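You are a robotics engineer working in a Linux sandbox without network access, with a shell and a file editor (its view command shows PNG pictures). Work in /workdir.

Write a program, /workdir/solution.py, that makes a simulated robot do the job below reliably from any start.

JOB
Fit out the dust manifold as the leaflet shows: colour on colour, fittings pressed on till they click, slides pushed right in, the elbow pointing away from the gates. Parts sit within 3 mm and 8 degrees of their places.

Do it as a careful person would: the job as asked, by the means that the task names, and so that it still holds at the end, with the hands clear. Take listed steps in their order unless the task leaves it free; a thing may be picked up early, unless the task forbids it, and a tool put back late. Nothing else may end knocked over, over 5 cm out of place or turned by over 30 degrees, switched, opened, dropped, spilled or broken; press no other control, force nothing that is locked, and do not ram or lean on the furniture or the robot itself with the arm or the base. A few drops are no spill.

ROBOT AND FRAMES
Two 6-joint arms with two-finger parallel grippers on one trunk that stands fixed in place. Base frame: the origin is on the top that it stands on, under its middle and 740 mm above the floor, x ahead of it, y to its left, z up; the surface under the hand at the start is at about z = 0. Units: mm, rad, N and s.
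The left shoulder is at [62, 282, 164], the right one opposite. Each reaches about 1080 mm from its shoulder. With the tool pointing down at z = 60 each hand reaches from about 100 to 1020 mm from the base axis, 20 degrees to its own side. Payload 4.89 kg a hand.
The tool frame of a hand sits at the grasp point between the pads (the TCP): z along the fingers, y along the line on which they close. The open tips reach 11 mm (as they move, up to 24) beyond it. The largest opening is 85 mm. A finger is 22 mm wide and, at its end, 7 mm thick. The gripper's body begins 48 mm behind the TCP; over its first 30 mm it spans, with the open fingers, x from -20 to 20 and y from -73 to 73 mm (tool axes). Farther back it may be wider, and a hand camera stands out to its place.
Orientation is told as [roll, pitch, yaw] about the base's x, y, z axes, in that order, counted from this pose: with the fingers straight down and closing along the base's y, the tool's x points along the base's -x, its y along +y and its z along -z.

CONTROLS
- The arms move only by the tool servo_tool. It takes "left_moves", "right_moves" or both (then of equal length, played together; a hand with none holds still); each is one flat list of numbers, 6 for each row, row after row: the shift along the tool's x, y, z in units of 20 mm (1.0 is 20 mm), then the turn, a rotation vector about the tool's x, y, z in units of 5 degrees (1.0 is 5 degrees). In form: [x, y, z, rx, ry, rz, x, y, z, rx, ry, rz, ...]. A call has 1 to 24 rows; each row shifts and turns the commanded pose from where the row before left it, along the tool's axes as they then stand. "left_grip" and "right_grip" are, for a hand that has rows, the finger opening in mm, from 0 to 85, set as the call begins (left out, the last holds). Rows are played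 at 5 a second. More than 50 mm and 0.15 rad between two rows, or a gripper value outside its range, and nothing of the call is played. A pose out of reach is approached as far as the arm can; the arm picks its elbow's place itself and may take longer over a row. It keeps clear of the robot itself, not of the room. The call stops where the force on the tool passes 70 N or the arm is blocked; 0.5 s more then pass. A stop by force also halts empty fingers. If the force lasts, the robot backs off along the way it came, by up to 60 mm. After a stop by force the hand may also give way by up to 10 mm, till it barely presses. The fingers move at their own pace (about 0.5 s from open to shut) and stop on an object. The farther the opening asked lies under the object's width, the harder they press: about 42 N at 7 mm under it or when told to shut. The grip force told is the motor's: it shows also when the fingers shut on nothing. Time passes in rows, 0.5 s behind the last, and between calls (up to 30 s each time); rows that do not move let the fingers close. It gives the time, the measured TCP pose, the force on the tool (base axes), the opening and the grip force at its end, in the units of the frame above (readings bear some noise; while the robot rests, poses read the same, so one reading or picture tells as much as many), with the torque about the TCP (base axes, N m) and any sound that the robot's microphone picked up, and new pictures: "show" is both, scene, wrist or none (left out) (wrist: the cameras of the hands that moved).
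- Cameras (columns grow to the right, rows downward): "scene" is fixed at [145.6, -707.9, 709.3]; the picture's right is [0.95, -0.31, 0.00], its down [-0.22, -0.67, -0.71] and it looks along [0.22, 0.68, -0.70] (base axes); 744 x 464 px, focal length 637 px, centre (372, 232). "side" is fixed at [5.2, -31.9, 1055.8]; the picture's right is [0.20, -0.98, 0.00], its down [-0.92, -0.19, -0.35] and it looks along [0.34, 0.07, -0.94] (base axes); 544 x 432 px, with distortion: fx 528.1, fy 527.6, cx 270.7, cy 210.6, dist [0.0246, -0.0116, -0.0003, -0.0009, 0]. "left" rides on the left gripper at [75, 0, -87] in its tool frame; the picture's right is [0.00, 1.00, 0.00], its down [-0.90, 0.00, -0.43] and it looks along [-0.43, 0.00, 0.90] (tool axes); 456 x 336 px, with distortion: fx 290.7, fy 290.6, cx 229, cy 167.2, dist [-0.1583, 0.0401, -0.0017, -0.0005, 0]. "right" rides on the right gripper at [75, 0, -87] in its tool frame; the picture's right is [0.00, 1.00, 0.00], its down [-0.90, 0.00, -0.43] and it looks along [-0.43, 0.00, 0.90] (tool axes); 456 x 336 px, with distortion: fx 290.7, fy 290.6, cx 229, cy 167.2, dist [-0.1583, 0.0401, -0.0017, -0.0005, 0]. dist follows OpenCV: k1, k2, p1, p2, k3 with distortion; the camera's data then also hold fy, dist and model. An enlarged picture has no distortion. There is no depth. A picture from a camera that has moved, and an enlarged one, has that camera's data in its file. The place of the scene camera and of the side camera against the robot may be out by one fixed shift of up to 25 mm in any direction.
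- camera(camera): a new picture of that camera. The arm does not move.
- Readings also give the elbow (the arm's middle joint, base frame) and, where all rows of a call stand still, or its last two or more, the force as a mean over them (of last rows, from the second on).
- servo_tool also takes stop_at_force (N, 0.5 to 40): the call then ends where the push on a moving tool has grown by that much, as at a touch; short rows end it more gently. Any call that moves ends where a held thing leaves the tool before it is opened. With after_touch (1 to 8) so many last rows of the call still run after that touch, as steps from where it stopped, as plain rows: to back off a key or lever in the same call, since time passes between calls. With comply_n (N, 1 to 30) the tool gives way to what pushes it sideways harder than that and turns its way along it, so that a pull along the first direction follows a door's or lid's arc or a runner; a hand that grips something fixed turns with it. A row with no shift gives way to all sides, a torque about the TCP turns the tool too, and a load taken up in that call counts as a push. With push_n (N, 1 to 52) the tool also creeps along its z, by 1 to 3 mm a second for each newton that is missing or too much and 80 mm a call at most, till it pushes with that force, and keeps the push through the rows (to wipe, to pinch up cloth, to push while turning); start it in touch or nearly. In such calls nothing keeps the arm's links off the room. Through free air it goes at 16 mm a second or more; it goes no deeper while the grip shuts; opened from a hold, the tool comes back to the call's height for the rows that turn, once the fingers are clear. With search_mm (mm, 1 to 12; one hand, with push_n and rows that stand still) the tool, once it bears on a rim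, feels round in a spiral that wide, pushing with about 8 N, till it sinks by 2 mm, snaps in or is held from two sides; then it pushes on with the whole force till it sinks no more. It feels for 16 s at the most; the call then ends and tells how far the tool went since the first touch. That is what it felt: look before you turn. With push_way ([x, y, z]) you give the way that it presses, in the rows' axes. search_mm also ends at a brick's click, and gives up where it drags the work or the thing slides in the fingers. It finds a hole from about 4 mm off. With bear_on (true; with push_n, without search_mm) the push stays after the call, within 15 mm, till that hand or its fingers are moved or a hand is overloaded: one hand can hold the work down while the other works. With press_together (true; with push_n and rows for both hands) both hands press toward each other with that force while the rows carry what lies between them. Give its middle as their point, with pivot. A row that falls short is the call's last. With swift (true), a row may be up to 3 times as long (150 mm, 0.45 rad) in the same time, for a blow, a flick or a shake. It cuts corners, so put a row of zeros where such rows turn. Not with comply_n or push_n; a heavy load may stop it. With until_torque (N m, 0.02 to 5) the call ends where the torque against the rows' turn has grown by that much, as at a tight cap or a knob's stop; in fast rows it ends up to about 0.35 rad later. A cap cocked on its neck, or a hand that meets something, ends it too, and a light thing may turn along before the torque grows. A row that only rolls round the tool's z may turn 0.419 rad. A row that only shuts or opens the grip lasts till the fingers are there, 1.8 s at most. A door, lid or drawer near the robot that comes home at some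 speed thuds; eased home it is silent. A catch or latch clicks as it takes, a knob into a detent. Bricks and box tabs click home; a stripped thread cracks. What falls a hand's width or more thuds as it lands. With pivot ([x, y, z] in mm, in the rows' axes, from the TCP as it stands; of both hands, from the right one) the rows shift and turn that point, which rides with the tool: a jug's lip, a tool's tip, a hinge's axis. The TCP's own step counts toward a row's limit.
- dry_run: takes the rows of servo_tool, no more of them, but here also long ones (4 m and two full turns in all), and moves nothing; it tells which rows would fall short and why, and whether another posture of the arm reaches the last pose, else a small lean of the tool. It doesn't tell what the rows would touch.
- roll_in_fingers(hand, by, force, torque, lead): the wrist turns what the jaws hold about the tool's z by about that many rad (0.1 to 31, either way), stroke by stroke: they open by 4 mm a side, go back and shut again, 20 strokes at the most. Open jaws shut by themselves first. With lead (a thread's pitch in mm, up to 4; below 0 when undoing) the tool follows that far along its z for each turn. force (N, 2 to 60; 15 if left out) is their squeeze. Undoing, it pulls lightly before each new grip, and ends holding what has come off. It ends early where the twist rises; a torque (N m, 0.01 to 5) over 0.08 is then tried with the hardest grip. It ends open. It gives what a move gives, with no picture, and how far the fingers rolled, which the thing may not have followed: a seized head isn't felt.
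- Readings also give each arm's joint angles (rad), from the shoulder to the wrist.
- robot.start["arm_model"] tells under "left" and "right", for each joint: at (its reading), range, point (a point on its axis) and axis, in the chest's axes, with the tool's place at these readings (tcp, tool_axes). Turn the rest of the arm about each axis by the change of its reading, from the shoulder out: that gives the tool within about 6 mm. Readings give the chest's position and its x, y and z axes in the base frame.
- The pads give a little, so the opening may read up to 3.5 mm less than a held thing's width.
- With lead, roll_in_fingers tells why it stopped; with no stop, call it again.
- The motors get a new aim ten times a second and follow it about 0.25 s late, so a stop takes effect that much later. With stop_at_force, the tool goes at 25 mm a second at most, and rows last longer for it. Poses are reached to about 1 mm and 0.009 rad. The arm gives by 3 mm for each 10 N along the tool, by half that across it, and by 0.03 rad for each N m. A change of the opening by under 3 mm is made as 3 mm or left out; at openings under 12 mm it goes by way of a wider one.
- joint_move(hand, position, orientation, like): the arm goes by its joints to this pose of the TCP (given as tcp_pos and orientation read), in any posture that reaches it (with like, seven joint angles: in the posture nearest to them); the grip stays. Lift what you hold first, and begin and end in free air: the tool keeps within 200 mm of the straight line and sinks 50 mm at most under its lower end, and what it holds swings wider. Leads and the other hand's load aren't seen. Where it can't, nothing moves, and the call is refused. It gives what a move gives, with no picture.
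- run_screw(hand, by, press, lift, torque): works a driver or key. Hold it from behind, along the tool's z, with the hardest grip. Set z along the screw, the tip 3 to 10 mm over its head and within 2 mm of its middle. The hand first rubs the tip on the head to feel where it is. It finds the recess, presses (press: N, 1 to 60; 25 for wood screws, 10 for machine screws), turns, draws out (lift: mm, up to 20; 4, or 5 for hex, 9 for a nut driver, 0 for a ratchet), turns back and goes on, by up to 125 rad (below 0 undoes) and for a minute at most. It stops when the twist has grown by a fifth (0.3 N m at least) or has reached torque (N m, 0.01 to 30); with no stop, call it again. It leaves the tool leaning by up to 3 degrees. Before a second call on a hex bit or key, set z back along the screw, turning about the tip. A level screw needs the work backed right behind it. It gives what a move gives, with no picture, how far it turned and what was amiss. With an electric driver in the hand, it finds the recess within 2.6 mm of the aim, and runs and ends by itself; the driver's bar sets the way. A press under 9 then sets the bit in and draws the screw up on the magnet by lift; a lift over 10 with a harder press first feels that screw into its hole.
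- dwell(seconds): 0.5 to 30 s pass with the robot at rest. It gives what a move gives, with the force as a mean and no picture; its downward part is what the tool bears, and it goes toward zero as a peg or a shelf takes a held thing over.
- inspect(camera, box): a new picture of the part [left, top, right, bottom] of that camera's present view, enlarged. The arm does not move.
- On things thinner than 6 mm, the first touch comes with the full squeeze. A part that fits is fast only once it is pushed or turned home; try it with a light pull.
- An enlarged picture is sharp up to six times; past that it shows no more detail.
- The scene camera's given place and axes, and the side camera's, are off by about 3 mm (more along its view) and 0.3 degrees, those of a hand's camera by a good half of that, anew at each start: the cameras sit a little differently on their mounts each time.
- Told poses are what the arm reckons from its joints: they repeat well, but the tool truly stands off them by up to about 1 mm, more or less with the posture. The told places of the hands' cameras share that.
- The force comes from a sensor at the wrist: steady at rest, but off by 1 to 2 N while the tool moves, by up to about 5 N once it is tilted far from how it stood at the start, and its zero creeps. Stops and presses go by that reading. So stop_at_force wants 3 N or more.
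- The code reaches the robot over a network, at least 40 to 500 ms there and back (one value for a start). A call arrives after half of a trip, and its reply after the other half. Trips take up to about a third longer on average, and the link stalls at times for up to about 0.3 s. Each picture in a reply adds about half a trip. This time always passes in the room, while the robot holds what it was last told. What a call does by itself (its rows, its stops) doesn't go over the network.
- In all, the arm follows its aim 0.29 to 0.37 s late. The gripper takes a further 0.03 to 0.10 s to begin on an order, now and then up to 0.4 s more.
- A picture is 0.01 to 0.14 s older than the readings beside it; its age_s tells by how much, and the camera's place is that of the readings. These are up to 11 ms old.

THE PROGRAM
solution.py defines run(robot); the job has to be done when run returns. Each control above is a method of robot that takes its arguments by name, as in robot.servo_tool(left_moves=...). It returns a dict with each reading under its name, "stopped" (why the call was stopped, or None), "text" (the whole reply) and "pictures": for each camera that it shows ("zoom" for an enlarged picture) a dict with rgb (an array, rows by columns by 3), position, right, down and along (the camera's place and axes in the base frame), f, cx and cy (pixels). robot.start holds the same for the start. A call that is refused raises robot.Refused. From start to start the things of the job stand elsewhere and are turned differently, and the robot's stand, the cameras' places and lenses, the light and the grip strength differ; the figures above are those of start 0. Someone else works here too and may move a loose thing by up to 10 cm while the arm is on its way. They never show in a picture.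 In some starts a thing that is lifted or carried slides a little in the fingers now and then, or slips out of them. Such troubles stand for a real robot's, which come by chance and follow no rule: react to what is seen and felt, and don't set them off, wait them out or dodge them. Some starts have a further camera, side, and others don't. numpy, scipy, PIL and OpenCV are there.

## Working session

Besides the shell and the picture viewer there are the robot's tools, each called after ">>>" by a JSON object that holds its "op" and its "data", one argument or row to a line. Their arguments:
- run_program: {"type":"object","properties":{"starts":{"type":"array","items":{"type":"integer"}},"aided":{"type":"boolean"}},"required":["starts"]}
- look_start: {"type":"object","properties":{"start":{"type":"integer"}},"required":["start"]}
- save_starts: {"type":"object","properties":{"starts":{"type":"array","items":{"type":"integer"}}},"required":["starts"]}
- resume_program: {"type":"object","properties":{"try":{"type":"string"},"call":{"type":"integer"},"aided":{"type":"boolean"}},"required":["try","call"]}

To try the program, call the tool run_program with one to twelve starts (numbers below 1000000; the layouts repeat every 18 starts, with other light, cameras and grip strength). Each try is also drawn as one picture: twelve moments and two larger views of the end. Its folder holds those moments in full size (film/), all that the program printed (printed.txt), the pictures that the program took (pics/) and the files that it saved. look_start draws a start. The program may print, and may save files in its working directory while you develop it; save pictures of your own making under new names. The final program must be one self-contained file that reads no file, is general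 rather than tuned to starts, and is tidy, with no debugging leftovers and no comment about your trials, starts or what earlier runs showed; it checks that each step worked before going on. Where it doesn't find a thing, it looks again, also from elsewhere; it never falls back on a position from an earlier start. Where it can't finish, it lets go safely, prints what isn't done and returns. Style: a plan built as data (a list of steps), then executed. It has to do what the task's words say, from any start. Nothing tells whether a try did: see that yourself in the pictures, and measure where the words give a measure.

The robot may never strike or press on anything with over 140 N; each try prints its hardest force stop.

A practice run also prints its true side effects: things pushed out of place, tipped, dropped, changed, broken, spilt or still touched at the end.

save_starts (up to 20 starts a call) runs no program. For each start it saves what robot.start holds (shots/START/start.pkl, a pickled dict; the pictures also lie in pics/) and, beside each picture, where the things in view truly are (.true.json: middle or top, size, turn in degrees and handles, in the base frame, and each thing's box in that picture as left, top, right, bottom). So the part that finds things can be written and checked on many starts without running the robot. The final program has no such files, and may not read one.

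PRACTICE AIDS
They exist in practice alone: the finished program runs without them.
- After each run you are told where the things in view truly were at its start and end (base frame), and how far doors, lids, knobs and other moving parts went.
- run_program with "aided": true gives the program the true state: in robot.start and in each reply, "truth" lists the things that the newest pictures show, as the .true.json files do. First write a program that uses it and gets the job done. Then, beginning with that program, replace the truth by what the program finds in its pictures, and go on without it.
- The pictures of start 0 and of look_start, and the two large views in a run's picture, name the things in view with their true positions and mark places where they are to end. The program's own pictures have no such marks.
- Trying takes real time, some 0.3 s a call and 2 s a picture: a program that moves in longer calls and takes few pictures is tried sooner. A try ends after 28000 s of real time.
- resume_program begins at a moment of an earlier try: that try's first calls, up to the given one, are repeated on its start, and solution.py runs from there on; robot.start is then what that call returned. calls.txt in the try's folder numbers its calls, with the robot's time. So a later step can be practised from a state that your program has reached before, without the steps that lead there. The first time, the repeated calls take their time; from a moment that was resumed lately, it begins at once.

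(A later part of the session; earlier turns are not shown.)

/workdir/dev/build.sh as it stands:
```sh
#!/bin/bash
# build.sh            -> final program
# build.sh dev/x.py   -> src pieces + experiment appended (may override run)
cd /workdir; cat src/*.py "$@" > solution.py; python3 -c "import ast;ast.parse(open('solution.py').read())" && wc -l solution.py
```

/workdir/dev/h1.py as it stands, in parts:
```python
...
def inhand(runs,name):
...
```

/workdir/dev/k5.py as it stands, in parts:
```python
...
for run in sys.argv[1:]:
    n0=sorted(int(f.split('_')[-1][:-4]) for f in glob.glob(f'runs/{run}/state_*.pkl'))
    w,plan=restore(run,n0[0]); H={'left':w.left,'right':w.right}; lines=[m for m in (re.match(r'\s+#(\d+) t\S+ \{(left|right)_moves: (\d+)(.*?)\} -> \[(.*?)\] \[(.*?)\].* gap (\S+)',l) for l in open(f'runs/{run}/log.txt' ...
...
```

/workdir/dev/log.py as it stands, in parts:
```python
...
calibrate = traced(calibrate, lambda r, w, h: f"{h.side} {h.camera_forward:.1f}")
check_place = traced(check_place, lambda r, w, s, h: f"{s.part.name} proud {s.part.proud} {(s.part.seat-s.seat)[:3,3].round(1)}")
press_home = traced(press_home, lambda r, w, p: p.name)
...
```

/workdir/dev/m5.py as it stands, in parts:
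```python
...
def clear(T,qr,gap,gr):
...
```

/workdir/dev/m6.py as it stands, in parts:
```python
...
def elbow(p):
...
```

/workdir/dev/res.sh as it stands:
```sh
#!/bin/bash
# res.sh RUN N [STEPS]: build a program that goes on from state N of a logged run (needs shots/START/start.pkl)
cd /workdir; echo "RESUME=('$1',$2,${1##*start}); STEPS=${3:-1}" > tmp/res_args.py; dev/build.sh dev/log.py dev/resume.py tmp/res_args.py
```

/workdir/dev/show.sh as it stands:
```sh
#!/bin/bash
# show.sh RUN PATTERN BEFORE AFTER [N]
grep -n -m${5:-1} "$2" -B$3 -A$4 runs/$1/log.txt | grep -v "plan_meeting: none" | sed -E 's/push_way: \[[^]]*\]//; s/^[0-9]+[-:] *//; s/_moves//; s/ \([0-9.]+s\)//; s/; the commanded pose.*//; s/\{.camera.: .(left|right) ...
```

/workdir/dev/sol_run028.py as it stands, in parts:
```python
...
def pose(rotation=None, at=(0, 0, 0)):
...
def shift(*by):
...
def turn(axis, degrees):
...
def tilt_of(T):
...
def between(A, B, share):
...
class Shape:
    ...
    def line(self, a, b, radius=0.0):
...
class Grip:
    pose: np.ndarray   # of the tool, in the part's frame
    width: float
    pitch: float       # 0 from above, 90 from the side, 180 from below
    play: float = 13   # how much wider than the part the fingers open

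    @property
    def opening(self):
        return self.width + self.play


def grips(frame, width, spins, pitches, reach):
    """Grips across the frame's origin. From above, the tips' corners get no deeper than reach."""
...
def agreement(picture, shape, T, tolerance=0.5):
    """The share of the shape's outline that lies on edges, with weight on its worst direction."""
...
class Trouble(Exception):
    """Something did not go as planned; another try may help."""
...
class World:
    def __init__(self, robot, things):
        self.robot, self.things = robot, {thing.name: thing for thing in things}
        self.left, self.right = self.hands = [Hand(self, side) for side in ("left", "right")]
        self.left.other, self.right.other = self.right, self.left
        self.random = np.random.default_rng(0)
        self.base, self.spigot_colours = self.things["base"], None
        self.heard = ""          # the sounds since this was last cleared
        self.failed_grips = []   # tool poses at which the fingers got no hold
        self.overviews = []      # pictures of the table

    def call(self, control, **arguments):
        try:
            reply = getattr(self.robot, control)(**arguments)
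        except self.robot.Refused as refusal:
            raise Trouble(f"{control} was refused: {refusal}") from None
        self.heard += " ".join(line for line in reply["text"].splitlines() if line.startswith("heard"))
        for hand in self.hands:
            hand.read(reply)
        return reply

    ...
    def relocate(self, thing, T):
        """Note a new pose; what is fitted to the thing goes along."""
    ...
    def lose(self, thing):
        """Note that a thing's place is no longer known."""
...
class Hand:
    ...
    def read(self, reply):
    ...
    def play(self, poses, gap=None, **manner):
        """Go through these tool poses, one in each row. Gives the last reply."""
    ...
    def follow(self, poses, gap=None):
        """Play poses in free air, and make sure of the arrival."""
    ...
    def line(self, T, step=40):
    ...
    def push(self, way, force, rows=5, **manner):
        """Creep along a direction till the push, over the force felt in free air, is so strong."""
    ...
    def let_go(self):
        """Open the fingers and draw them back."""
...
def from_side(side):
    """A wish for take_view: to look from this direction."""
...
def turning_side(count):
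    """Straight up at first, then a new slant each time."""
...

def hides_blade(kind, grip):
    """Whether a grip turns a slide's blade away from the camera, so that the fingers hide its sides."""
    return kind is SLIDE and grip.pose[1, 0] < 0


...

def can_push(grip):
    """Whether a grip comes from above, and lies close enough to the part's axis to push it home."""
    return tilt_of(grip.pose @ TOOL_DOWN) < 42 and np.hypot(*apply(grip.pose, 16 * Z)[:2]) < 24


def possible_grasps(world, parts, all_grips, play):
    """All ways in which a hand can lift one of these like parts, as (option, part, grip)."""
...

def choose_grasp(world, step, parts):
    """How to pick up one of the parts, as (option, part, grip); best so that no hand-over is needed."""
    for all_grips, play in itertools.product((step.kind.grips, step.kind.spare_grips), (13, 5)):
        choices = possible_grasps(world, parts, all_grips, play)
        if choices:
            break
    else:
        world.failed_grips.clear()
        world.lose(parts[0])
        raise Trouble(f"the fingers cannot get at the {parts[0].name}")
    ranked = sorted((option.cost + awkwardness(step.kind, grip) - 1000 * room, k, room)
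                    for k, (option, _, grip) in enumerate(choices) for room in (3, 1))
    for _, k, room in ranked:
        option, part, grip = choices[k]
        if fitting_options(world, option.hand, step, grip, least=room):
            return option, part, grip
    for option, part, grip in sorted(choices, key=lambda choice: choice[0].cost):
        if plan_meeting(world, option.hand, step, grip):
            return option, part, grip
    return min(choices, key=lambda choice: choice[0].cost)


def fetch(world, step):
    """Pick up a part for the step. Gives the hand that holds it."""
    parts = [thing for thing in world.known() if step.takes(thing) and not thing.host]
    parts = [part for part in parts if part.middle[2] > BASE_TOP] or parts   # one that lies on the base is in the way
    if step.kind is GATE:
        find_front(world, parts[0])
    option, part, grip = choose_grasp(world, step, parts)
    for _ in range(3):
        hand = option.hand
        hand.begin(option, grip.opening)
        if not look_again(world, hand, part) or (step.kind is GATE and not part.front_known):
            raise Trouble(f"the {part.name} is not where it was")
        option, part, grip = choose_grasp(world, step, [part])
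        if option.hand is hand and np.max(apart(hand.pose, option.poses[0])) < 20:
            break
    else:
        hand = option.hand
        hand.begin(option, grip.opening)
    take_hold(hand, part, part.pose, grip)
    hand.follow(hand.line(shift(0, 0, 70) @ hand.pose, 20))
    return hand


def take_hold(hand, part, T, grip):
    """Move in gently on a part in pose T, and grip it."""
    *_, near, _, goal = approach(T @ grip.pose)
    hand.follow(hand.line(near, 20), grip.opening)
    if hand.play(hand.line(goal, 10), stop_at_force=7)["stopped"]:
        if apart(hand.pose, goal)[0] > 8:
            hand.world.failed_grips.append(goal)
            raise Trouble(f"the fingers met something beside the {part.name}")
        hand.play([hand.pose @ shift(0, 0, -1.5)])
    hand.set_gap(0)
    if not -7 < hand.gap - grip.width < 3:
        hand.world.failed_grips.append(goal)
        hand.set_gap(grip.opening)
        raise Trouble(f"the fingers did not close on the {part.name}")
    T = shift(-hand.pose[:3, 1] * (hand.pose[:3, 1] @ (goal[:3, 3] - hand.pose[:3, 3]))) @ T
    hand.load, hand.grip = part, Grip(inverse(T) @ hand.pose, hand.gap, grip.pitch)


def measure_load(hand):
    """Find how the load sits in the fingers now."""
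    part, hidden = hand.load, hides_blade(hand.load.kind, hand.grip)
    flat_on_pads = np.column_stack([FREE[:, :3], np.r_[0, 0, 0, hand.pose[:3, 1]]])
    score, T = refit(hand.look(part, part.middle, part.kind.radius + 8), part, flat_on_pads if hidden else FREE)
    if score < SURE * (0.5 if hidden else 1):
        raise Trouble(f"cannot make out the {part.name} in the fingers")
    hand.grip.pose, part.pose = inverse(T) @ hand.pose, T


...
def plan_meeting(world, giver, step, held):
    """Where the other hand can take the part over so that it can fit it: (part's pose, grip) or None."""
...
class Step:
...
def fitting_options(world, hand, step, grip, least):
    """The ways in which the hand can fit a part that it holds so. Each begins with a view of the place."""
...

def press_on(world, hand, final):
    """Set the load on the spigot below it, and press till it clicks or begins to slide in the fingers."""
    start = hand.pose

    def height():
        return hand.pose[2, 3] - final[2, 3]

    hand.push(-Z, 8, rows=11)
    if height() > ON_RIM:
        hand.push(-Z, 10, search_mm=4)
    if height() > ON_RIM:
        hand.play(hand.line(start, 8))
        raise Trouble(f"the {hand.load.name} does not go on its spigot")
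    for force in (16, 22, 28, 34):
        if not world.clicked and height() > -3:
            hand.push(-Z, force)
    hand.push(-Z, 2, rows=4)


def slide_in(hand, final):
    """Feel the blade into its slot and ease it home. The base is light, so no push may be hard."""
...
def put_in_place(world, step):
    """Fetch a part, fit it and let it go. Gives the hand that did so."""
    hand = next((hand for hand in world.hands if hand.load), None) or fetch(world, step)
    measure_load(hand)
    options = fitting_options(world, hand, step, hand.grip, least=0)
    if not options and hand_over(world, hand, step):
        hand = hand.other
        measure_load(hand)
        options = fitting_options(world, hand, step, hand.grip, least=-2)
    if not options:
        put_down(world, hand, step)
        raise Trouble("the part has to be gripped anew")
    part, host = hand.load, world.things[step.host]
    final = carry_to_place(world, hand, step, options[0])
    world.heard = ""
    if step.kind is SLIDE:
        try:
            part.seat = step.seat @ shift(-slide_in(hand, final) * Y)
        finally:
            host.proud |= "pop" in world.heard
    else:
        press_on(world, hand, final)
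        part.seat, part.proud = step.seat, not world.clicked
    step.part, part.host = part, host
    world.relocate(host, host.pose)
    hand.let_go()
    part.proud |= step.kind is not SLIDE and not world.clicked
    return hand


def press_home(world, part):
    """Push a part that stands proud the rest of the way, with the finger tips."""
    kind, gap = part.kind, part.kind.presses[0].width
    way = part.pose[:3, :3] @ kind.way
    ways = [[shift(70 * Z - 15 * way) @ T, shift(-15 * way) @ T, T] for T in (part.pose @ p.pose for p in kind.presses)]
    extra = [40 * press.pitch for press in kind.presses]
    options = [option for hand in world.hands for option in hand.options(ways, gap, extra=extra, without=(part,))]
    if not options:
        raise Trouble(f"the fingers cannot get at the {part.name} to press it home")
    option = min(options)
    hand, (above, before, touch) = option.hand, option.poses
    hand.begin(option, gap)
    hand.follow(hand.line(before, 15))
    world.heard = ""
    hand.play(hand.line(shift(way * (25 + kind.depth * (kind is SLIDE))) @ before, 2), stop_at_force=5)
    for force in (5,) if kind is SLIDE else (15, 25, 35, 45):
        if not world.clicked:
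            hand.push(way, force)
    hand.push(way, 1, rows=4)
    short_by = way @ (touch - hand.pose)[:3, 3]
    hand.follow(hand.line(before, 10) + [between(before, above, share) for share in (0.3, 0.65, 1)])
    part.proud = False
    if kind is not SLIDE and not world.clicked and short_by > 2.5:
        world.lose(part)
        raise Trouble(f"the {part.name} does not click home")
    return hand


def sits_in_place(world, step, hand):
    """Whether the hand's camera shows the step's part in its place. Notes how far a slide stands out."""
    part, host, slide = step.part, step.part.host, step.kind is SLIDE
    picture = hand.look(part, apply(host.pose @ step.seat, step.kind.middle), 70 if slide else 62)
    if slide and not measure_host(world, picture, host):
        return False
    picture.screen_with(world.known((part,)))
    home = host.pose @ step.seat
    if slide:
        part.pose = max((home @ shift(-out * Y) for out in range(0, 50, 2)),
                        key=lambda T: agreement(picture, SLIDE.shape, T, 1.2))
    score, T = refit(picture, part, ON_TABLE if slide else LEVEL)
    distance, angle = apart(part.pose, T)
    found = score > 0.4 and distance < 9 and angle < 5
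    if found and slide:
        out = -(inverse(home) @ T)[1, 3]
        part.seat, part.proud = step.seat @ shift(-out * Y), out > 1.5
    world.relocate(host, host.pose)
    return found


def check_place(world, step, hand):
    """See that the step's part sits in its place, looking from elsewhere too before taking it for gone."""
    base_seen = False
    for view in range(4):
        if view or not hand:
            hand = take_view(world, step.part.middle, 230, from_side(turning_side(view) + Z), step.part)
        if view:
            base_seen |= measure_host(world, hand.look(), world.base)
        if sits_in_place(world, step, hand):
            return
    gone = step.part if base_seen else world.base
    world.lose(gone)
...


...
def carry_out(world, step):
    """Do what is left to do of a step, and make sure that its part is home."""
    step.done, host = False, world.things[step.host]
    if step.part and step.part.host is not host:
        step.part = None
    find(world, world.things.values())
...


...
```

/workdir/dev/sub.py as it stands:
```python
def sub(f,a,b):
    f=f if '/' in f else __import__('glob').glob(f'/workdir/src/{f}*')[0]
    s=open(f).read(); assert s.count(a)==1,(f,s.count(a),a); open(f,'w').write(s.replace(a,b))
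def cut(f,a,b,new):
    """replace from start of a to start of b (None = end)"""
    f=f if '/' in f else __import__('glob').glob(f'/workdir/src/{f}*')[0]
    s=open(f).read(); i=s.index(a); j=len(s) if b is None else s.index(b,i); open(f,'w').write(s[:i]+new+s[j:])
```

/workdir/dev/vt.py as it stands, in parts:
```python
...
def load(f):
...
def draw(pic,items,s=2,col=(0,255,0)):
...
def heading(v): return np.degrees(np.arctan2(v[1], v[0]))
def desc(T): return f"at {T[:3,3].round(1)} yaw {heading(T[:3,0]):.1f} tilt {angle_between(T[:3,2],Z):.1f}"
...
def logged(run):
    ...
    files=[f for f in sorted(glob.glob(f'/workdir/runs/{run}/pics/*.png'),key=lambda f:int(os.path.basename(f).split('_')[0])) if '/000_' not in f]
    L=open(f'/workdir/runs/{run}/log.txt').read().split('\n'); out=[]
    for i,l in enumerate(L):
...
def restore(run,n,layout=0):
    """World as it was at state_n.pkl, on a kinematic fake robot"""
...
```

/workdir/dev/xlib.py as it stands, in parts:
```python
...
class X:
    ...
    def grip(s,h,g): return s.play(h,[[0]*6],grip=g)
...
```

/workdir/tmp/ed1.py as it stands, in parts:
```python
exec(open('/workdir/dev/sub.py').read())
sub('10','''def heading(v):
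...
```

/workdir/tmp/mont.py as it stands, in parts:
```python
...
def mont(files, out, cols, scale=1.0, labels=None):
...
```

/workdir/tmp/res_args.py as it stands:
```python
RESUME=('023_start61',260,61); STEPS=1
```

>>> {"op": "resume_program", "data": {
  "try": "019_start31",
  "call": 108,
  "aided": true
}}

```text
start 31: the program ran to its end; ended at 231 s after 7 calls; force stops 0; side effects: none; picture: runs/031_start31/film.png
truly, at the start (base frame, mm): manifold base middle [327.0, -94.0, 37.0], turned -83.0 degrees; gate slide middle [237.0, -315.0, 29.0], turned -90.0 degrees; gate slide middle [325.0, -315.0, 29.0], turned -90.0 degrees; gate slide middle [413.0, -315.0, 29.0], turned -90.0 degrees; red blast gate middle [325.0, 175.0, 29.0], turned -90.0 degrees; red hose cuff middle [462.0, 252.0, 31.0], turned 120.0 degrees; yellow blast gate middle [422.0, 149.0, 29.0], turned -55.0 degrees; yellow hose cuff middle [141.0, 283.0, 25.0], turned -36.0 degrees; blue blast gate middle [224.0, 136.0, 29.0], turned -29.0 degrees; blue hose cuff middle [278.0, 324.0, 30.0], turned 89.0 degrees; outlet elbow middle [484.0, -415.0, 23.0], turned -25.0 degrees; blanking cap middle [260.0, -398.0, 18.0], turned -94.0 degrees; blanking cap middle [325.0, -405.0, 18.0], turned -90.0 degrees; leaflet middle [598.0, -119.0, 133.0], turned -88.0 degrees; gate board middle [325.0, 220.0, 5.0], turned -90.0 degrees; slide board middle [325.0, -360.0, 9.0], turned -90.0 degrees
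truly, at the end (base frame, mm): manifold base middle [327.0, -94.0, 37.0], turned -83.0 degrees; gate slide middle [237.0, -315.0, 29.0], turned -90.0 degrees; gate slide middle [325.0, -315.0, 29.0], turned -90.0 degrees; gate slide middle [413.0, -315.0, 29.0], turned -90.0 degrees; red blast gate middle [325.0, 175.0, 29.0], turned -90.0 degrees; red hose cuff middle [462.0, 252.0, 31.0], turned 120.0 degrees; yellow blast gate middle [422.0, 149.0, 29.0], turned -55.0 degrees; yellow hose cuff middle [141.0, 283.0, 25.0], turned -36.0 degrees; blue blast gate middle [224.0, 136.0, 29.0], turned -29.0 degrees; blue hose cuff middle [278.0, 324.0, 30.0], turned 89.0 degrees; outlet elbow middle [384.0, -87.0, 96.0], turned -84.0 degrees; blanking cap middle [386.0, -177.0, 71.0], turned -147.0 degrees; blanking cap middle [364.0, 1.0, 71.0], turned -55.0 degrees; leaflet middle [598.0, -119.0, 133.0], turned -88.0 degrees; slide board middle [325.0, -360.0, 9.0], turned -90.0 degrees; gate board middle [325.0, 220.0, 5.0], turned -90.0 degrees
start [365.0, -97.9, 111.3] [-1.0, -0.5, -1.1] [0.08, -0.18, -0.01] [] [([384.0, -89.0, 113.0], -92.0, 2), ([327.0, -94.0, 37.0], -83.0, 0)]
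0 [365.0, -97.9, 111.3] [-1.4, -0.4, -1.0] [0.07, -0.23, -0.03] [] [([384.0, -89.0, 113.0], -92.0, 2), ([327.0, -94.0, 37.0], -83.0, 0)]
8 [364.9, -97.7, 94.9] [-1.6, -1.8, 8.6] [0.16, -0.28, -0.05] [] [([385.0, -88.0, 97.0], -92.0, 1), ([327.0, -94.0, 37.0], -83.0, 0)]
16 [364.9, -98.1, 94.5] [-1.8, 1.9, 15.8] [0.35, -0.48, -0.05] [] [([385.0, -89.0, 97.0], -92.0, 1), ([327.0, -94.0, 37.0], -83.0, 0)]
22 [365.0, -97.6, 93.7] [-4.8, 6.7, 21.9] [0.38, -0.43, -0.01] ['heard: snap'] [([385.0, -88.0, 96.0], -92.0, 0), ([327.0, -94.0, 37.0], -83.0, 0)]
2 [365.1, -97.5, 93.8] [-2.1, 0.7, 2.3] [0.12, -0.35, -0.01] [] [([385.0, -88.0, 96.0], -92.0, 0), ([327.0, -94.0, 37.0], -83.0, 0)]
twist [365.8, -99.1, 93.6] [-2.8, -0.5, 1.9] [0.05, -0.32, -0.09] ['heard: pop'] [([384.0, -87.0, 96.0], -84.0, 0), ([327.0, -94.0, 37.0], -83.0, 0)]
open [366.2, -98.3, 92.5] [-1.3, -0.3, -1.2] [0.07, -0.23, -0.04] ['heard: snap'] [([384.0, -87.0, 96.0], -84.0, 0), ([327.0, -94.0, 37.0], -83.0, 0)]
```

```bash
cd /workdir; export OMP_NUM_THREADS=1 OPENBLAS_NUM_THREADS=1; cat > dev/e10.py <<'EOF'
import sys; sys.path.insert(0,'dev')
from h1 import *
np.set_printoptions(suppress=True)
ims=[]
for run,n in (('019_start31',108),('027_start65',142),('023_start49',117)):
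    D=[d for d in inhand([run],'elbow') if n-12<d['n']<=n]
    for d in D:
        p=d['p']; T=fit(p,ELBOW.shape,d['P'],(3,2,1.4,1,.7,.5)); print(run,d['n'],d['line'][:110])
        out=[]
        for yaw in range(-12,13,3):
            T=d['P']@turn(Z,yaw); T=fit(p,ELBOW.shape,T,(3,2,1.4,1,.7,.5),FREE[:,:5]); out.append(f"{heading(T[:3,0]):.0f}/{tilt_of(T):.0f}:{agreement(p,ELBOW.shape,T):.2f}")
        print('   ',' '.join(out))
    T=fit(p,ELBOW.shape,d['P'],(3,2,1.4,1,.7,.5))
    ims.append(draw(p,[(ELBOW.shape,T)],1.4))
mont(ims,'tmp/a.png',3)
EOF
python3 dev/e10.py
```

```text
019_start31 99  > refit: elbow 0.70 [338.8  -0.4 255.7] yaw -36.5 tilt 91.4 moved [-0.7 -0.7 -1. ] 6.1deg (0.0s)
    -48/2:0.20 -45/3:0.23 -42/6:0.24 -40/2:0.20 -36/2:0.20 -34/4:0.21 -31/0:0.21 -27/3:0.20 -25/2:0.18
019_start31 103  > refit: elbow 0.70 [299.5 -42.4 150.1] yaw -80.5 tilt 2.5 moved [-0.9 -0.8  0.3] 3.5deg (0.1s)
    -92/2:0.64 -90/1:0.61 -87/1:0.63 -83/0:0.64 -80/1:0.62 -77/3:0.70 -74/4:0.64 -72/4:0.63 -69/4:0.56
019_start31 106  > refit: elbow 0.71 [372.6 -86.6  88.5] yaw -82.8 tilt 0.1 moved [0.1 0.1 0. ] 0.1deg (0.0s)
    -95/1:0.66 -92/1:0.68 -89/1:0.70 -86/0:0.71 -83/0:0.70 -80/0:0.71 -77/1:0.63 -74/2:0.61 -71/1:0.58
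027_start65 133  > refit: elbow 0.65 [338.   -1.2 260.1] yaw -66.7 tilt 99.4 moved [-1.2 -0.7 -0.4] 5.6deg (0.3s)
    -79/2:0.17 -76/3:0.15 -73/1:0.13 -70/2:0.12 -67/1:0.13 -64/0:0.12 -61/3:0.13 -58/3:0.14 -55/3:0.17
027_start65 137  > refit: elbow 0.62 [463.4 116.5 149.6] yaw -73.2 tilt 1.1 moved [-0.1  0.1  0.1] 1.5deg (0.3s)
    -85/2:0.57 -82/2:0.61 -79/2:0.61 -76/1:0.61 -73/2:0.58 -70/1:0.60 -67/3:0.57 -64/1:0.59 -61/1:0.58
027_start65 140  > refit: elbow 0.58 [449.1  26.1  85.8] yaw -78.5 tilt 1.8 moved [ 1.  -0.5 -0.7] 4.3deg (0.3s)
    -91/2:0.56 -88/2:0.56 -84/1:0.52 -82/2:0.59 -79/2:0.59 -76/2:0.60 -72/0:0.55 -69/0:0.54 -67/0:0.54
023_start49 108  > refit: elbow 0.67 [338.6  -0.5 257.6] yaw -13.7 tilt 94.4 moved [-0.9 -0.9 -1. ] 3.4deg (0.3s)
    -26/2:0.15 -23/3:0.16 -20/3:0.16 -17/2:0.16 -14/2:0.17 -11/2:0.20 -8/2:0.17 -5/4:0.18 -2/2:0.17
023_start49 112  > refit: elbow 0.63 [301.6 -51.4 150.3] yaw -77.1 tilt 1.4 moved [-0.4  0.2  0.1] 5.9deg (0.3s)
    -89/1:0.55 -86/0:0.58 -83/1:0.59 -80/1:0.60 -77/1:0.63 -74/2:0.62 -71/2:0.57 -68/3:0.55 -65/3:0.52
023_start49 115  > refit: elbow 0.62 [377.1 -85.3  88. ] yaw -84.0 tilt 0.6 moved [0.4 0.2 0. ] 1.1deg (0.3s)
    -96/1:0.55 -93/1:0.57 -90/1:0.60 -87/1:0.61 -84/1:0.63 -81/0:0.63 -78/0:0.62 -75/1:0.57 -72/0:0.54
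```

View /workdir/tmp/a.png

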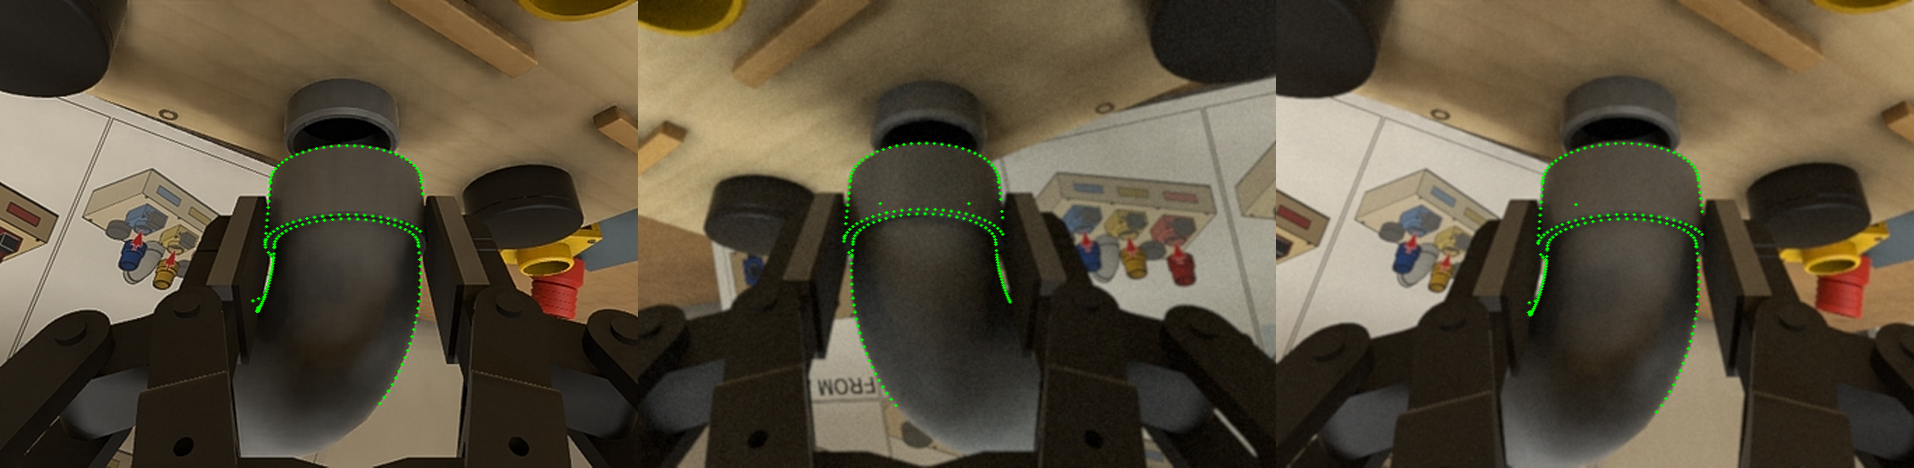

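```bash
cd /workdir; cat > tmp/ed2.py <<'EOF'
exec(open('/workdir/dev/sub.py').read())
sub('60','''    @property
    def clicked(self):
        """Whether a fit was heard to click home, and not to pop off again."""
        return self.heard.rfind("snap") > self.heard.rfind("pop")

''','')
sub('60','''        self.heard = ""          # the sounds since this was last cleared
''','''        self.handled = None      # the part from which a snap or a pop would come
''')
sub('60','''        self.heard += " ".join(line for line in reply["text"].splitlines() if line.startswith("heard"))
''','''        heard = " ".join(line for line in reply["text"].splitlines() if line.startswith("heard"))
        if self.handled and ("snap" in heard or "pop" in heard):
            self.handled.proud = heard.rfind("pop") > heard.rfind("snap")
''')
cut('80','def hides_blade','def can_push','''def half_hides(kind, grip):
    """Whether a grip hides from the camera the sides of a slide's blade, or one end of the elbow."""
    if kind is ELBOW:
        return can_push(grip) and (grip.pitch > 20 or grip.pose[1, 0] > 0)
    return kind is SLIDE and grip.pose[1, 0] < 0


def awkwardness(kind, grip):
    return 25 * grip.pitch + 4000 * half_hides(kind, grip)


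''')
sub('80','''    """Find how the load sits in the fingers now."""
    part, hidden = hand.load, hides_blade(hand.load.kind, hand.grip)
''','''    """Find how the load sits in the fingers now. One that is half hidden is taken to lie flat on the pads."""
    part, hidden = hand.load, half_hides(hand.load.kind, hand.grip)
''')
sub('80','''    hand.follow(hand.line(near, 20), grip.opening)
''','''    hand.world.handled = part
    hand.follow(hand.line(near, 20), grip.opening)
''')
sub('85','''def press_on(world, hand, final):''','''def press_on(hand, final):''')
sub('85','''        if not world.clicked and height() > -3:''','''        if hand.load.proud and height() > -3:''')
cut('85','''    world.heard = ""
    if step.kind is SLIDE:''','''def press_home''','''    if step.kind is SLIDE:
        world.handled = host
        part.seat = step.seat @ shift(-slide_in(hand, final) * Y)
    else:
        part.seat, part.proud = step.seat, True
        press_on(hand, final)
    step.part, part.host = part, host
    world.relocate(host, host.pose)
    hand.let_go()
    return hand


''')
sub('85','''    world.heard = ""
''','''    world.handled = part.host if kind is SLIDE else part
''')
sub('85','''        if not world.clicked:
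            hand.push(way, force)''','''        if part.proud:
            hand.push(way, force)''')
cut('85','''    hand.follow(hand.line(before, 10) + [between''','''def sits_in_place''','''    hand.play(hand.line(before, 10))   # the robot may end this move as the tips come off the part
    hand.follow(hand.line(before, 10) + [between(before, above, share) for share in (0.3, 0.65, 1)])
    if kind is SLIDE or any(thing.host is part for thing in world.things.values()):
        part.proud &= short_by > 2.5
    elif part.proud:
        world.lose(part)
        raise Trouble(f"the {part.name} does not click home")
    return hand


''')
sub('85','''def sits_in_place(world, step, hand):
    """Whether the hand's camera shows the step's part in its place. Notes how far a slide stands out."""''',
'''def sits_in_place(world, step, hand, leeway):
    """Whether the hand's camera shows the step's part in its place. Notes how far a slide stands out."""''')
sub('85','distance < 9 and angle < 5','distance < 9 and angle < leeway')
sub('85','''def check_place(world, step, hand):
    """See that the step's part sits in its place, looking from elsewhere too before taking it for gone."""''',
'''def check_place(world, step, hand, leeway):
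    """See that the step's part sits in its place, turned by less than leeway, if need be from several sides."""''')
sub('85','from_side(turning_side(view) + Z)','from_side(turning_side(view))')
sub('85','if sits_in_place(world, step, hand):','if sits_in_place(world, step, hand, leeway):')
sub('90','''    step.done, host = False, world.things[step.host]
''','''    leeway = 6.5 if step.done else 5   # degrees; a part that has passed once is judged less strictly
    step.done, host = False, world.things[step.host]
''')
sub('90','check_place(world, step, hand)','check_place(world, step, hand, leeway)')
EOF
python3 tmp/ed2.py; sed -i 's/check_place = traced(check_place, lambda r, w, s, h:/check_place = traced(check_place, lambda r, w, s, h, l:/' dev/log.py; grep -n "hides_blade\|heard\|clicked" src/*; awk 'length>120{print FILENAME": "FNR": "length}' src/*; sed -n '/^def put_in_place/,/^def sits_in_place/p' src/85*; ls runs/019_start31/state_* | sort -t_ -k3 -n | head -5;  ls runs/027_start65/state_* | sort -t_ -k3 -n | head -8; ls runs/023_start49/state_* | sort -t_ -k3 -n | head -5; ls shots | tr '\n' ' '
```

```text
src/60_world.py:63:        heard = " ".join(line for line in reply["text"].splitlines() if line.startswith("heard"))
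src/60_world.py:64:        if self.handled and ("snap" in heard or "pop" in heard):
src/60_world.py:65:            self.handled.proud = heard.rfind("pop") > heard.rfind("snap")
def put_in_place(world, step):
    """Fetch a part, fit it and let it go. Gives the hand that did so."""
    hand = next((hand for hand in world.hands if hand.load), None) or fetch(world, step)
    measure_load(hand)
    options = fitting_options(world, hand, step, hand.grip, least=0)
    if not options and hand_over(world, hand, step):
        hand = hand.other
        measure_load(hand)
        options = fitting_options(world, hand, step, hand.grip, least=-2)
    if not options:
        put_down(world, hand, step)
        raise Trouble("the part has to be gripped anew")
    part, host = hand.load, world.things[step.host]
    final = carry_to_place(world, hand, step, options[0])
    if step.kind is SLIDE:
        world.handled = host
        part.seat = step.seat @ shift(-slide_in(hand, final) * Y)
    else:
        part.seat, part.proud = step.seat, True
        press_on(hand, final)
    step.part, part.host = part, host
    world.relocate(host, host.pose)
    hand.let_go()
    return hand


def press_home(world, part):
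    """Push a part that stands proud the rest of the way, with the finger tips."""
    kind, gap = part.kind, part.kind.presses[0].width
    way = part.pose[:3, :3] @ kind.way
    ways = [[shift(70 * Z - 15 * way) @ T, shift(-15 * way) @ T, T] for T in (part.pose @ p.pose for p in kind.presses)]
    extra = [40 * press.pitch for press in kind.presses]
    options = [option for hand in world.hands for option in hand.options(ways, gap, extra=extra, without=(part,))]
    if not options:
        raise Trouble(f"the fingers cannot get at the {part.name} to press it home")
    option = min(options)
    hand, (above, before, touch) = option.hand, option.poses
    hand.begin(option, gap)
    hand.follow(hand.line(before, 15))
    world.handled = part.host if kind is SLIDE else part
    hand.play(hand.line(shift(way * (25 + kind.depth * (kind is SLIDE))) @ before, 2), stop_at_force=5)
    for force in (5,) if kind is SLIDE else (15, 25, 35, 45):
        if part.proud:
            hand.push(way, force)
    hand.push(way, 1, rows=4)
    short_by = way @ (touch - hand.pose)[:3, 3]
    hand.play(hand.line(before, 10))   # the robot may end this move as the tips come off the part
    hand.follow(hand.line(before, 10) + [between(before, above, share) for share in (0.3, 0.65, 1)])
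    if kind is SLIDE or any(thing.host is part for thing in world.things.values()):
        part.proud &= short_by > 2.5
    elif part.proud:
        world.lose(part)
        raise Trouble(f"the {part.name} does not click home")
    return hand


def sits_in_place(world, step, hand, leeway):
runs/019_start31/state_37.pkl
runs/019_start31/state_60.pkl
runs/019_start31/state_81.pkl
runs/019_start31/state_125.pkl
runs/019_start31/state_150.pkl
runs/027_start65/state_36.pkl
runs/027_start65/state_58.pkl
runs/027_start65/state_66.pkl
runs/027_start65/state_74.pkl
runs/027_start65/state_98.pkl
runs/027_start65/state_107.pkl
runs/027_start65/state_159.pkl
runs/027_start65/state_183.pkl
runs/023_start49/state_46.pkl
runs/023_start49/state_68.pkl
runs/023_start49/state_89.pkl
runs/023_start49/state_133.pkl
runs/023_start49/state_158.pkl
0 1 10 11 12 13 14 15 16 17 2 3 4 47 5 50 6 61 7 8 9 
```

>>> {"op": "save_starts", "data": {
  "starts": [31,65,49,121,119]
}}

```text
shots/31: start.pkl, pics/000_scene.true.json, pics/000_right.true.json, pics/000_left.true.json, pics/000_side.true.json
shots/65: start.pkl, pics/000_scene.true.json, pics/000_right.true.json, pics/000_left.true.json, pics/000_side.true.json
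shots/49: start.pkl, pics/000_scene.true.json, pics/000_right.true.json, pics/000_left.true.json, pics/000_side.true.json
shots/121: start.pkl, pics/000_scene.true.json, pics/000_right.true.json, pics/000_left.true.json, pics/000_side.true.json
shots/119: start.pkl, pics/000_scene.true.json, pics/000_right.true.json, pics/000_left.true.json, pics/000_side.true.json
```

```bash
cd /workdir; dev/res.sh 019_start31 81 1
```

```text
2063 solution.py
```

>>> {"op": "resume_program", "data": {
  "try": "019_start31",
  "call": 81
}}

```text
start 31: the program ran to its end; ended at 242 s after 40 calls; force stops 0; side effects: none; picture: runs/033_start31/film.png
truly, at the start (base frame, mm): manifold base middle [327.0, -94.0, 37.0], turned -83.0 degrees; gate slide middle [237.0, -315.0, 29.0], turned -90.0 degrees; gate slide middle [325.0, -315.0, 29.0], turned -90.0 degrees; gate slide middle [413.0, -315.0, 29.0], turned -90.0 degrees; red blast gate middle [325.0, 175.0, 29.0], turned -90.0 degrees; red hose cuff middle [462.0, 252.0, 31.0], turned 120.0 degrees; yellow blast gate middle [422.0, 149.0, 29.0], turned -55.0 degrees; yellow hose cuff middle [141.0, 283.0, 25.0], turned -36.0 degrees; blue blast gate middle [224.0, 136.0, 29.0], turned -29.0 degrees; blue hose cuff middle [278.0, 324.0, 30.0], turned 89.0 degrees; outlet elbow middle [484.0, -415.0, 23.0], turned -25.0 degrees; blanking cap middle [260.0, -398.0, 18.0], turned -94.0 degrees; blanking cap middle [325.0, -405.0, 18.0], turned -90.0 degrees; leaflet middle [598.0, -119.0, 133.0], turned -88.0 degrees; gate board middle [325.0, 220.0, 5.0], turned -90.0 degrees; slide board middle [325.0, -360.0, 9.0], turned -90.0 degrees
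truly, at the end (base frame, mm): manifold base middle [327.0, -94.0, 37.0], turned -83.0 degrees; gate slide middle [237.0, -315.0, 29.0], turned -90.0 degrees; gate slide middle [325.0, -315.0, 29.0], turned -90.0 degrees; gate slide middle [413.0, -315.0, 29.0], turned -90.0 degrees; red blast gate middle [325.0, 175.0, 29.0], turned -90.0 degrees; red hose cuff middle [462.0, 252.0, 31.0], turned 120.0 degrees; yellow blast gate middle [422.0, 149.0, 29.0], turned -55.0 degrees; yellow hose cuff middle [141.0, 283.0, 25.0], turned -36.0 degrees; blue blast gate middle [224.0, 136.0, 29.0], turned -29.0 degrees; blue hose cuff middle [278.0, 324.0, 30.0], turned 89.0 degrees; outlet elbow middle [385.0, -86.0, 96.0], turned -78.0 degrees; blanking cap middle [386.0, -177.0, 71.0], turned -147.0 degrees; blanking cap middle [364.0, 1.0, 71.0], turned -55.0 degrees; slide board middle [325.0, -360.0, 9.0], turned -90.0 degrees
```

```bash
cd /workdir; dev/show.sh 033_start31 "== STEP elbow" 0 75 | cut -c1-150 | grep -v "pic[0-9]"
```

```text
== STEP elbow
> plan_meeting: [340. 0. 260.] yaw -29.3 tilt 91.1 pitch 30
> choose_grasp: elbow right pitch 110 w 44 cost 1069 [ 7.3 12.6 3.7] yaw -120.0 tilt 70.0
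#2 t165.4 {right: 9} -> [512.2, -402.9, 103.4] [-0.23, 0.066, -1.815] F[-0.6, 0.1, 1.1] gap 56.8 
> recognise: elbow 0.72 [ 497.2 -384. 27.9] yaw -25.1 tilt 114.1
> refit: elbow 0.72 [ 497.2 -384. 28. ] yaw -25.2 tilt 114.2 moved [-0.5 0.3 0.3] 0.9deg
> plan_meeting: [340. 0. 260.] yaw -29.3 tilt 91.1 pitch 30
> choose_grasp: elbow right pitch 110 w 44 cost 700 [ 7.3 12.6 3.7] yaw -120.0 tilt 70.0
#4 t169.8 {right: 2, right_grip: 57.0} -> [506.0, -399.1, 78.2] [-0.225, 0.08, -1.811] F[-0.1, -0.1, 1.6] gap 56.8 
#5 t172.4 {right: 5, stop_at_force: 7} -> [497.5, -393.3, 39.3] [-0.225, 0.08, -1.811] F[-0.6, -0.3, 1.2] gap 56.8 
#6 t174.4 {right: 1, right_grip: 0.0} -> [497.5, -393.3, 39.5] [-0.225, 0.08, -1.811] F[-0.3, -0.1, 1.6] gap 43.6 
#7 t176.2 {right: 4} -> [497.2, -393.2, 109.8] [-0.221, 0.082, -1.812] F[-0.2, -0.2, 0.0] gap 43.6 
> refit: elbow 0.76 [ 496.8 -384.1 97.8] yaw -25.1 tilt 114.2 moved [ 0.7 -0.7 -0.6] 0.7deg
> plan_meeting: [340. 0. 260.] yaw -29.3 tilt 91.1 pitch 30
#9 t182.1 {right: 21} -> [352.0, -9.5, 265.2] [1.147, -0.133, 0.489] F[0.9, -3.2, 2.1] gap 43.6 
> refit: elbow 0.61 [340.1 -2.1 258.5] yaw -42.8 tilt 90.3 moved [-0.5 0.2 -0.2] 3.1deg
#11 t184.3 {left: 1, left_grip: 57.0} -> [382.7, 645.6, 259.6] [-0.002, 0.007, 0.958] F[0.5, -1.0, 0.1] gap 57.2 
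#12 t188.3 {left: 15} -> [383.8, 78.5, 290.5] [-1.03, 0.726, -0.078] F[3.6, -1.1, 1.8] gap 57.2 
> refit: elbow 0.75 [339. -2. 258.3] yaw -27.8 tilt 91.3 moved [-1.1 -0. -1.1] 2.4deg
#14 t190.2 {left: 2, left_grip: 57.0} -> [370.4, 61.1, 281.8] [-1.07, 0.731, -0.073] F[3.7, -1.1, 1.9] gap 57.2 
#15 t192.8 {left: 5, stop_at_force: 7} -> [355.4, 25.2, 267.4] [-1.072, 0.731, -0.071] F[3.7, -0.4, 2.4] gap 57.2 
#16 t194.8 {left: 1, left_grip: 0.0} -> [355.6, 25.5, 267.8] [-1.068, 0.73, -0.07] F[3.5, -0.6, 3.5] gap 43.9 
#17 t196.3 {right: 1, right_grip: 56.6} -> [352.2, -9.7, 264.9] [1.147, -0.129, 0.489] F[0.5, -2.9, 2.2] gap 56.4 
#18 t198.1 {right: 4} -> [376.6, -63.0, 292.0] [1.147, -0.13, 0.487] F[0.4, -2.6, 2.1] gap 56.4 
> refit: elbow 0.67 [338.1 -2.3 258.1] yaw -17.2 tilt 92.2 moved [-0.9 0.5 -0.4] 1.3deg
#20 t204.3 {right: 22} -> [130.2, -808.2, 257.8] [0.0, 0.005, -1.744] F[-0.2, 0.1, 0.3] gap 56.4 
#21 t209.2 {left: 19} -> [286.4, -62.2, 180.7] [0.004, -0.545, 0.911] F[-1.5, -0.4, -1.6] gap 43.9 
> refit: base 0.76 [325.7 -93. 0.5] yaw -82.9 tilt 0.0 moved [-2.4 1.1 0.8] 0.1deg
> refit: elbow 0.63 [292.6 -50.8 150. ] yaw -82.7 tilt 0.2 moved [ 0. -0. 0.1] 0.1deg
#24 t212.1 {left: 3} -> [367.2, -98.7, 180.9] [0.0, -0.551, 0.906] F[-2.0, -0.3, -0.6] gap 43.9 
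#25 t213.9 {left: 4} -> [365.9, -98.1, 118.2] [0.002, -0.545, 0.908] F[-1.7, -0.3, -1.5] gap 43.6 
> refit: elbow 0.63 [371.3 -88.3 87.9] yaw -82.9 tilt 0.8 moved [-1.1 -1.6 0.3] 0.9deg
#27 t215.7 {left: 1} -> [368.0, -96.6, 109.9] [0.002, -0.536, 0.91] F[-1.6, -0.6, -0.7] gap 43.6 
#28 t216.9 {left: 1} -> [367.2, -96.2, 111.1] [0.0, -0.527, 0.909] F[-1.6, -0.3, -1.0] gap 43.6 
#29 t220.1 {left: 11, push_n: 7.0, } -> [367.2, -96.8, 95.8] [-0.005, -0.531, 0.909] F[-1.2, -2.3, 6.3] gap 43.6 
#30 t222.1 {left: 5, push_n: 15.0, } -> [367.4, -96.9, 95.3] [-0.005, -0.534, 0.911] F[-1.9, -1.0, 13.3] gap 43.6 
#31 t224.0 {left: 5, push_n: 21.0, } -> [367.2, -97.4, 94.1] [-0.003, -0.538, 0.908] F[-2.4, 1.3, 21.1] gap 43.6 [heard: snap]
#32 t225.8 {left: 4, push_n: 1.0, } -> [367.2, -97.3, 94.1] [-0.003, -0.532, 0.908] F[0.1, -5.0, 0.8] gap 43.6 
#33 t227.6 {left: 1, left_grip: 56.9} -> [367.2, -97.3, 94.1] [-0.003, -0.532, 0.908] F[-1.8, -0.4, -0.6] gap 56.8 
#34 t229.3 {left: 4} -> [347.0, -121.0, 149.9] [-0.003, -0.532, 0.908] F[-1.7, -0.4, -0.8] gap 56.8 
> refit: elbow 0.68 [373.1 -87.7 63.4] yaw -77.3 tilt 0.0 moved [-0.2 -0.7 0.9] 5.5deg
#36 t233.1 {left: 8} -> [383.0, -28.6, 214.2] [-0.354, 0.265, 0.696] F[1.8, -1.2, 1.1] gap 56.8 
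> refit: base 0.82 [326. -93. -0.3] yaw -82.9 tilt 0.0 moved [ 0.4 -0. -0.8] 0.0deg
> refit: elbow 0.66 [373.6 -87. 62.7] yaw -78.7 tilt 0.0 moved [-0.1 0. 1. ] 4.2deg
> check_place: elbow proud False [0. 0. 0.]
#39 t239.3 {left: 19} -> [380.8, 646.7, 259.6] [0.004, 0.005, 0.962] F[0.2, -0.7, -0.1] gap 56.8 
#40 t241.9 {right: 7} -> [382.6, -645.5, 260.0] [0.0, -0.002, -0.962] F[-0.4, -0.3, 0.0] gap 56.4 
```

```bash
cd /workdir; export OMP_NUM_THREADS=1 OPENBLAS_NUM_THREADS=1; cat > dev/k9.py <<'EOF'
import sys; sys.path.insert(0,'dev')
from vt import *
np.set_printoptions(suppress=True)
for run,n in (('019_start31',81),('023_start49',89),('027_start65',107),('019_start30',None),('023_start48',None)):
    if n is None:
        L=open(f'runs/{run}/log.txt').read().split('\n'); ns=sorted(int(f.split('_')[-1][:-4]) for f in glob.glob(f'runs/{run}/state_*'))
        steps=[l for l in L if l.startswith('== STEP')]; n=ns[steps.index('== STEP elbow')]
    w,plan=restore(run,n); step=plan[2]; part=w.things['elbow']
    if part.pose is None: print(run,'unknown'); continue
    print(run,n,desc(part.pose)); t=time.time()
    ch=possible_grasps(w,[part],ELBOW.grips,13); out=[]
    for o,p,g in sorted(ch,key=lambda c:c[0].cost):
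        d=bool(fitting_options(w,o.hand,step,g,least=1)); m=plan_meeting(w,o.hand,step,g)
        out.append(f"{o.hand.side[0]}{g.pitch:.0f}{'D' if d else ''}{'h' if half_hides(ELBOW,g) else ''}:{'-' if not m else '%.0f%s'%(m[1].pitch,'h' if half_hides(ELBOW,m[1]) else '')}")
    print('  ',len(ch),'%.0fs'%(time.time()-t),' '.join(out))
EOF
python3 dev/k9.py
```

```text
019_start31 81 at [ 497.7 -384.3   27.7] yaw -25.3 tilt 113.5
   48 8s r110:- r110:- r110:30h r90:0 r110:30h r90:0 r90:0 r90:0 r110:- r90:0 r90:0 r90:- r110:- r90:0 r90:0 r90:0 r90:0 r90:- r90:0 r90:0 r90:- r90:0 r90:0 r90:- r90:- r90:0 r90:0 r90:0 r90:0 r90:- r90:0 r90:0 r90:0 r90:0 r70:- l110:- r110:- l110:- r110:- r150:- r70:- r90:30h r90:30h r155:0 l110:- l110:- r48:15 r62:15
023_start49 89 at [ 496.9 -387.6   28. ] yaw -25.5 tilt 113.9
   48 8s r110:- r110:- r110:30h r90:0 r90:0 r110:- r90:0 r110:30h r90:0 r90:0 r90:0 r110:- r90:- r90:0 r90:0 r90:0 r90:0 r90:0 r90:0 r90:- r90:- r90:0 r90:0 r90:- r90:- r90:0 r90:0 r90:0 r90:0 r90:0 r90:0 r90:- r90:0 r90:0 r110:- r70:- l110:- r110:- r150:- l110:- r70:- r90:30h r155:0 r90:30h l110:- l110:- r48:15 r62:15
027_start65 unknown
019_start30 84 at [202.1 186.1  52.2] yaw -93.6 tilt 89.0
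   41 6s l90:30h l70:- l90:30h l90:30h l70:- l90:30h r90:30h r70:- l90:- l70:- l70:- l110:30h r90:30h r90:30h r90:30h r70:- r90:- r70:- l90:- l110:30h r70:- r90:- l70:- l110:30h r70:- r70:- l110:30h r110:30h r110:30h r110:30h r110:30h l30Dh:- r110:30h r110:30h l30Dh:- r30Dh:- r30Dh:- l30Dh:- r30Dh:- r150:15h r150:15h
023_start48 82 at [248.8 195.3  17.1] yaw 86.5 tilt 24.4
   84 17s l30:30h l36:- l15:30h l30:30h l25:- l48:30h l15:30h r25:- l0:- r30:30h l25:- l20:- r15:30h l25:15 r30:30h r25:- r15:30h r0:- r20:- l0:- l25:30h r36:- r0:- l20:- l20:30h r20:- l30Dh:- l15Dh:- r36:- l30Dh:- l20:- r20:30h r36:15 r25:15 r15Dh:- r36:15 r20:- l30h:- r25:30h r30Dh:- l15D:- l30Dh:- l15Dh:- l0Dh:- r48:30h r45:30h l30Dh:- r30Dh:- r45:30h r48:30h l15:- r15D:- r15Dh:- l0Dh:- l62:30h r30Dh:- r0Dh:- l30h:- r0D:- l0D:- r30Dh:- r48:15 r0Dh:- r48:15 l0D:- l15Dh:- l15:30h l15Dh:- r15D:- r15:30h r0D:- l15:30h r15:- l15D:- r15Dh:- r15Dh:- l25:15 r30Dh:- r15D:- l25:30h r25:15 r25:30h r62:30h r62:30h
```

```bash
cd /workdir; cat > tmp/ed3.py <<'EOF'
exec(open('/workdir/dev/sub.py').read())
cut('80','''def choose_grasp(world, step, parts):''','''def fetch(world, step):''','''def useful_grasps(world, step, choices):
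    """The choices after which the part can be fitted, each with the grip for that; a hand-over comes last."""
    ranked = sorted((option.cost + awkwardness(step.kind, grip) - 1000 * room, k, room)
                    for k, (option, _, grip) in enumerate(choices) for room in (3, 1))
    for _, k, room in ranked:
        option, _, grip = choices[k]
        if fitting_options(world, option.hand, step, grip, least=room):
            yield choices[k], grip
    for choice in choices:
        option, _, grip = choice
        meeting = plan_meeting(world, option.hand, step, grip)
        if meeting:
            yield choice, meeting[1]


def choose_grasp(world, step, parts):
    """How to pick up one of the parts, as (option, part, grip). The elbow's heading must show in the last grip."""
    for all_grips, play in itertools.product((step.kind.grips, step.kind.spare_grips), (13, 5)):
        choices = sorted(possible_grasps(world, parts, all_grips, play), key=lambda choice: choice[0].cost)
        if choices:
            break
    else:
        world.failed_grips.clear()
        world.lose(parts[0])
        raise Trouble(f"the fingers cannot get at the {parts[0].name}")
    second_best = None
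    for choice, last_grip in useful_grasps(world, step, choices):
        if step.kind is not ELBOW or not half_hides(ELBOW, last_grip):
            return choice
        second_best = second_best or choice
    return second_best or choices[0]


''')
EOF
python3 tmp/ed3.py; awk 'length>120{print FILENAME": "FNR": "length}' src/*; dev/res.sh 019_start31 81 1
```

```text
2074 solution.py
```

>>> {"op": "resume_program", "data": {
  "try": "019_start31",
  "call": 81
}}

```text
start 31: the program ran to its end; ended at 239 s after 37 calls; force stops 0; side effects: none; picture: runs/034_start31/film.png
truly, at the start (base frame, mm): manifold base middle [327.0, -94.0, 37.0], turned -83.0 degrees; gate slide middle [237.0, -315.0, 29.0], turned -90.0 degrees; gate slide middle [325.0, -315.0, 29.0], turned -90.0 degrees; gate slide middle [413.0, -315.0, 29.0], turned -90.0 degrees; red blast gate middle [325.0, 175.0, 29.0], turned -90.0 degrees; red hose cuff middle [462.0, 252.0, 31.0], turned 120.0 degrees; yellow blast gate middle [422.0, 149.0, 29.0], turned -55.0 degrees; yellow hose cuff middle [141.0, 283.0, 25.0], turned -36.0 degrees; blue blast gate middle [224.0, 136.0, 29.0], turned -29.0 degrees; blue hose cuff middle [278.0, 324.0, 30.0], turned 89.0 degrees; outlet elbow middle [484.0, -415.0, 23.0], turned -25.0 degrees; blanking cap middle [260.0, -398.0, 18.0], turned -94.0 degrees; blanking cap middle [325.0, -405.0, 18.0], turned -90.0 degrees; leaflet middle [598.0, -119.0, 133.0], turned -88.0 degrees; gate board middle [325.0, 220.0, 5.0], turned -90.0 degrees; slide board middle [325.0, -360.0, 9.0], turned -90.0 degrees
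truly, at the end (base frame, mm): manifold base middle [327.0, -94.0, 37.0], turned -83.0 degrees; gate slide middle [237.0, -315.0, 29.0], turned -90.0 degrees; gate slide middle [325.0, -315.0, 29.0], turned -90.0 degrees; gate slide middle [413.0, -315.0, 29.0], turned -90.0 degrees; red blast gate middle [325.0, 175.0, 29.0], turned -90.0 degrees; red hose cuff middle [462.0, 252.0, 31.0], turned 120.0 degrees; yellow blast gate middle [422.0, 149.0, 29.0], turned -55.0 degrees; yellow hose cuff middle [141.0, 283.0, 25.0], turned -36.0 degrees; blue blast gate middle [224.0, 136.0, 29.0], turned -29.0 degrees; blue hose cuff middle [278.0, 324.0, 30.0], turned 89.0 degrees; outlet elbow middle [385.0, -87.0, 96.0], turned -83.0 degrees; blanking cap middle [386.0, -177.0, 71.0], turned -147.0 degrees; blanking cap middle [364.0, 1.0, 71.0], turned -55.0 degrees; slide board middle [325.0, -360.0, 9.0], turned -90.0 degrees
```

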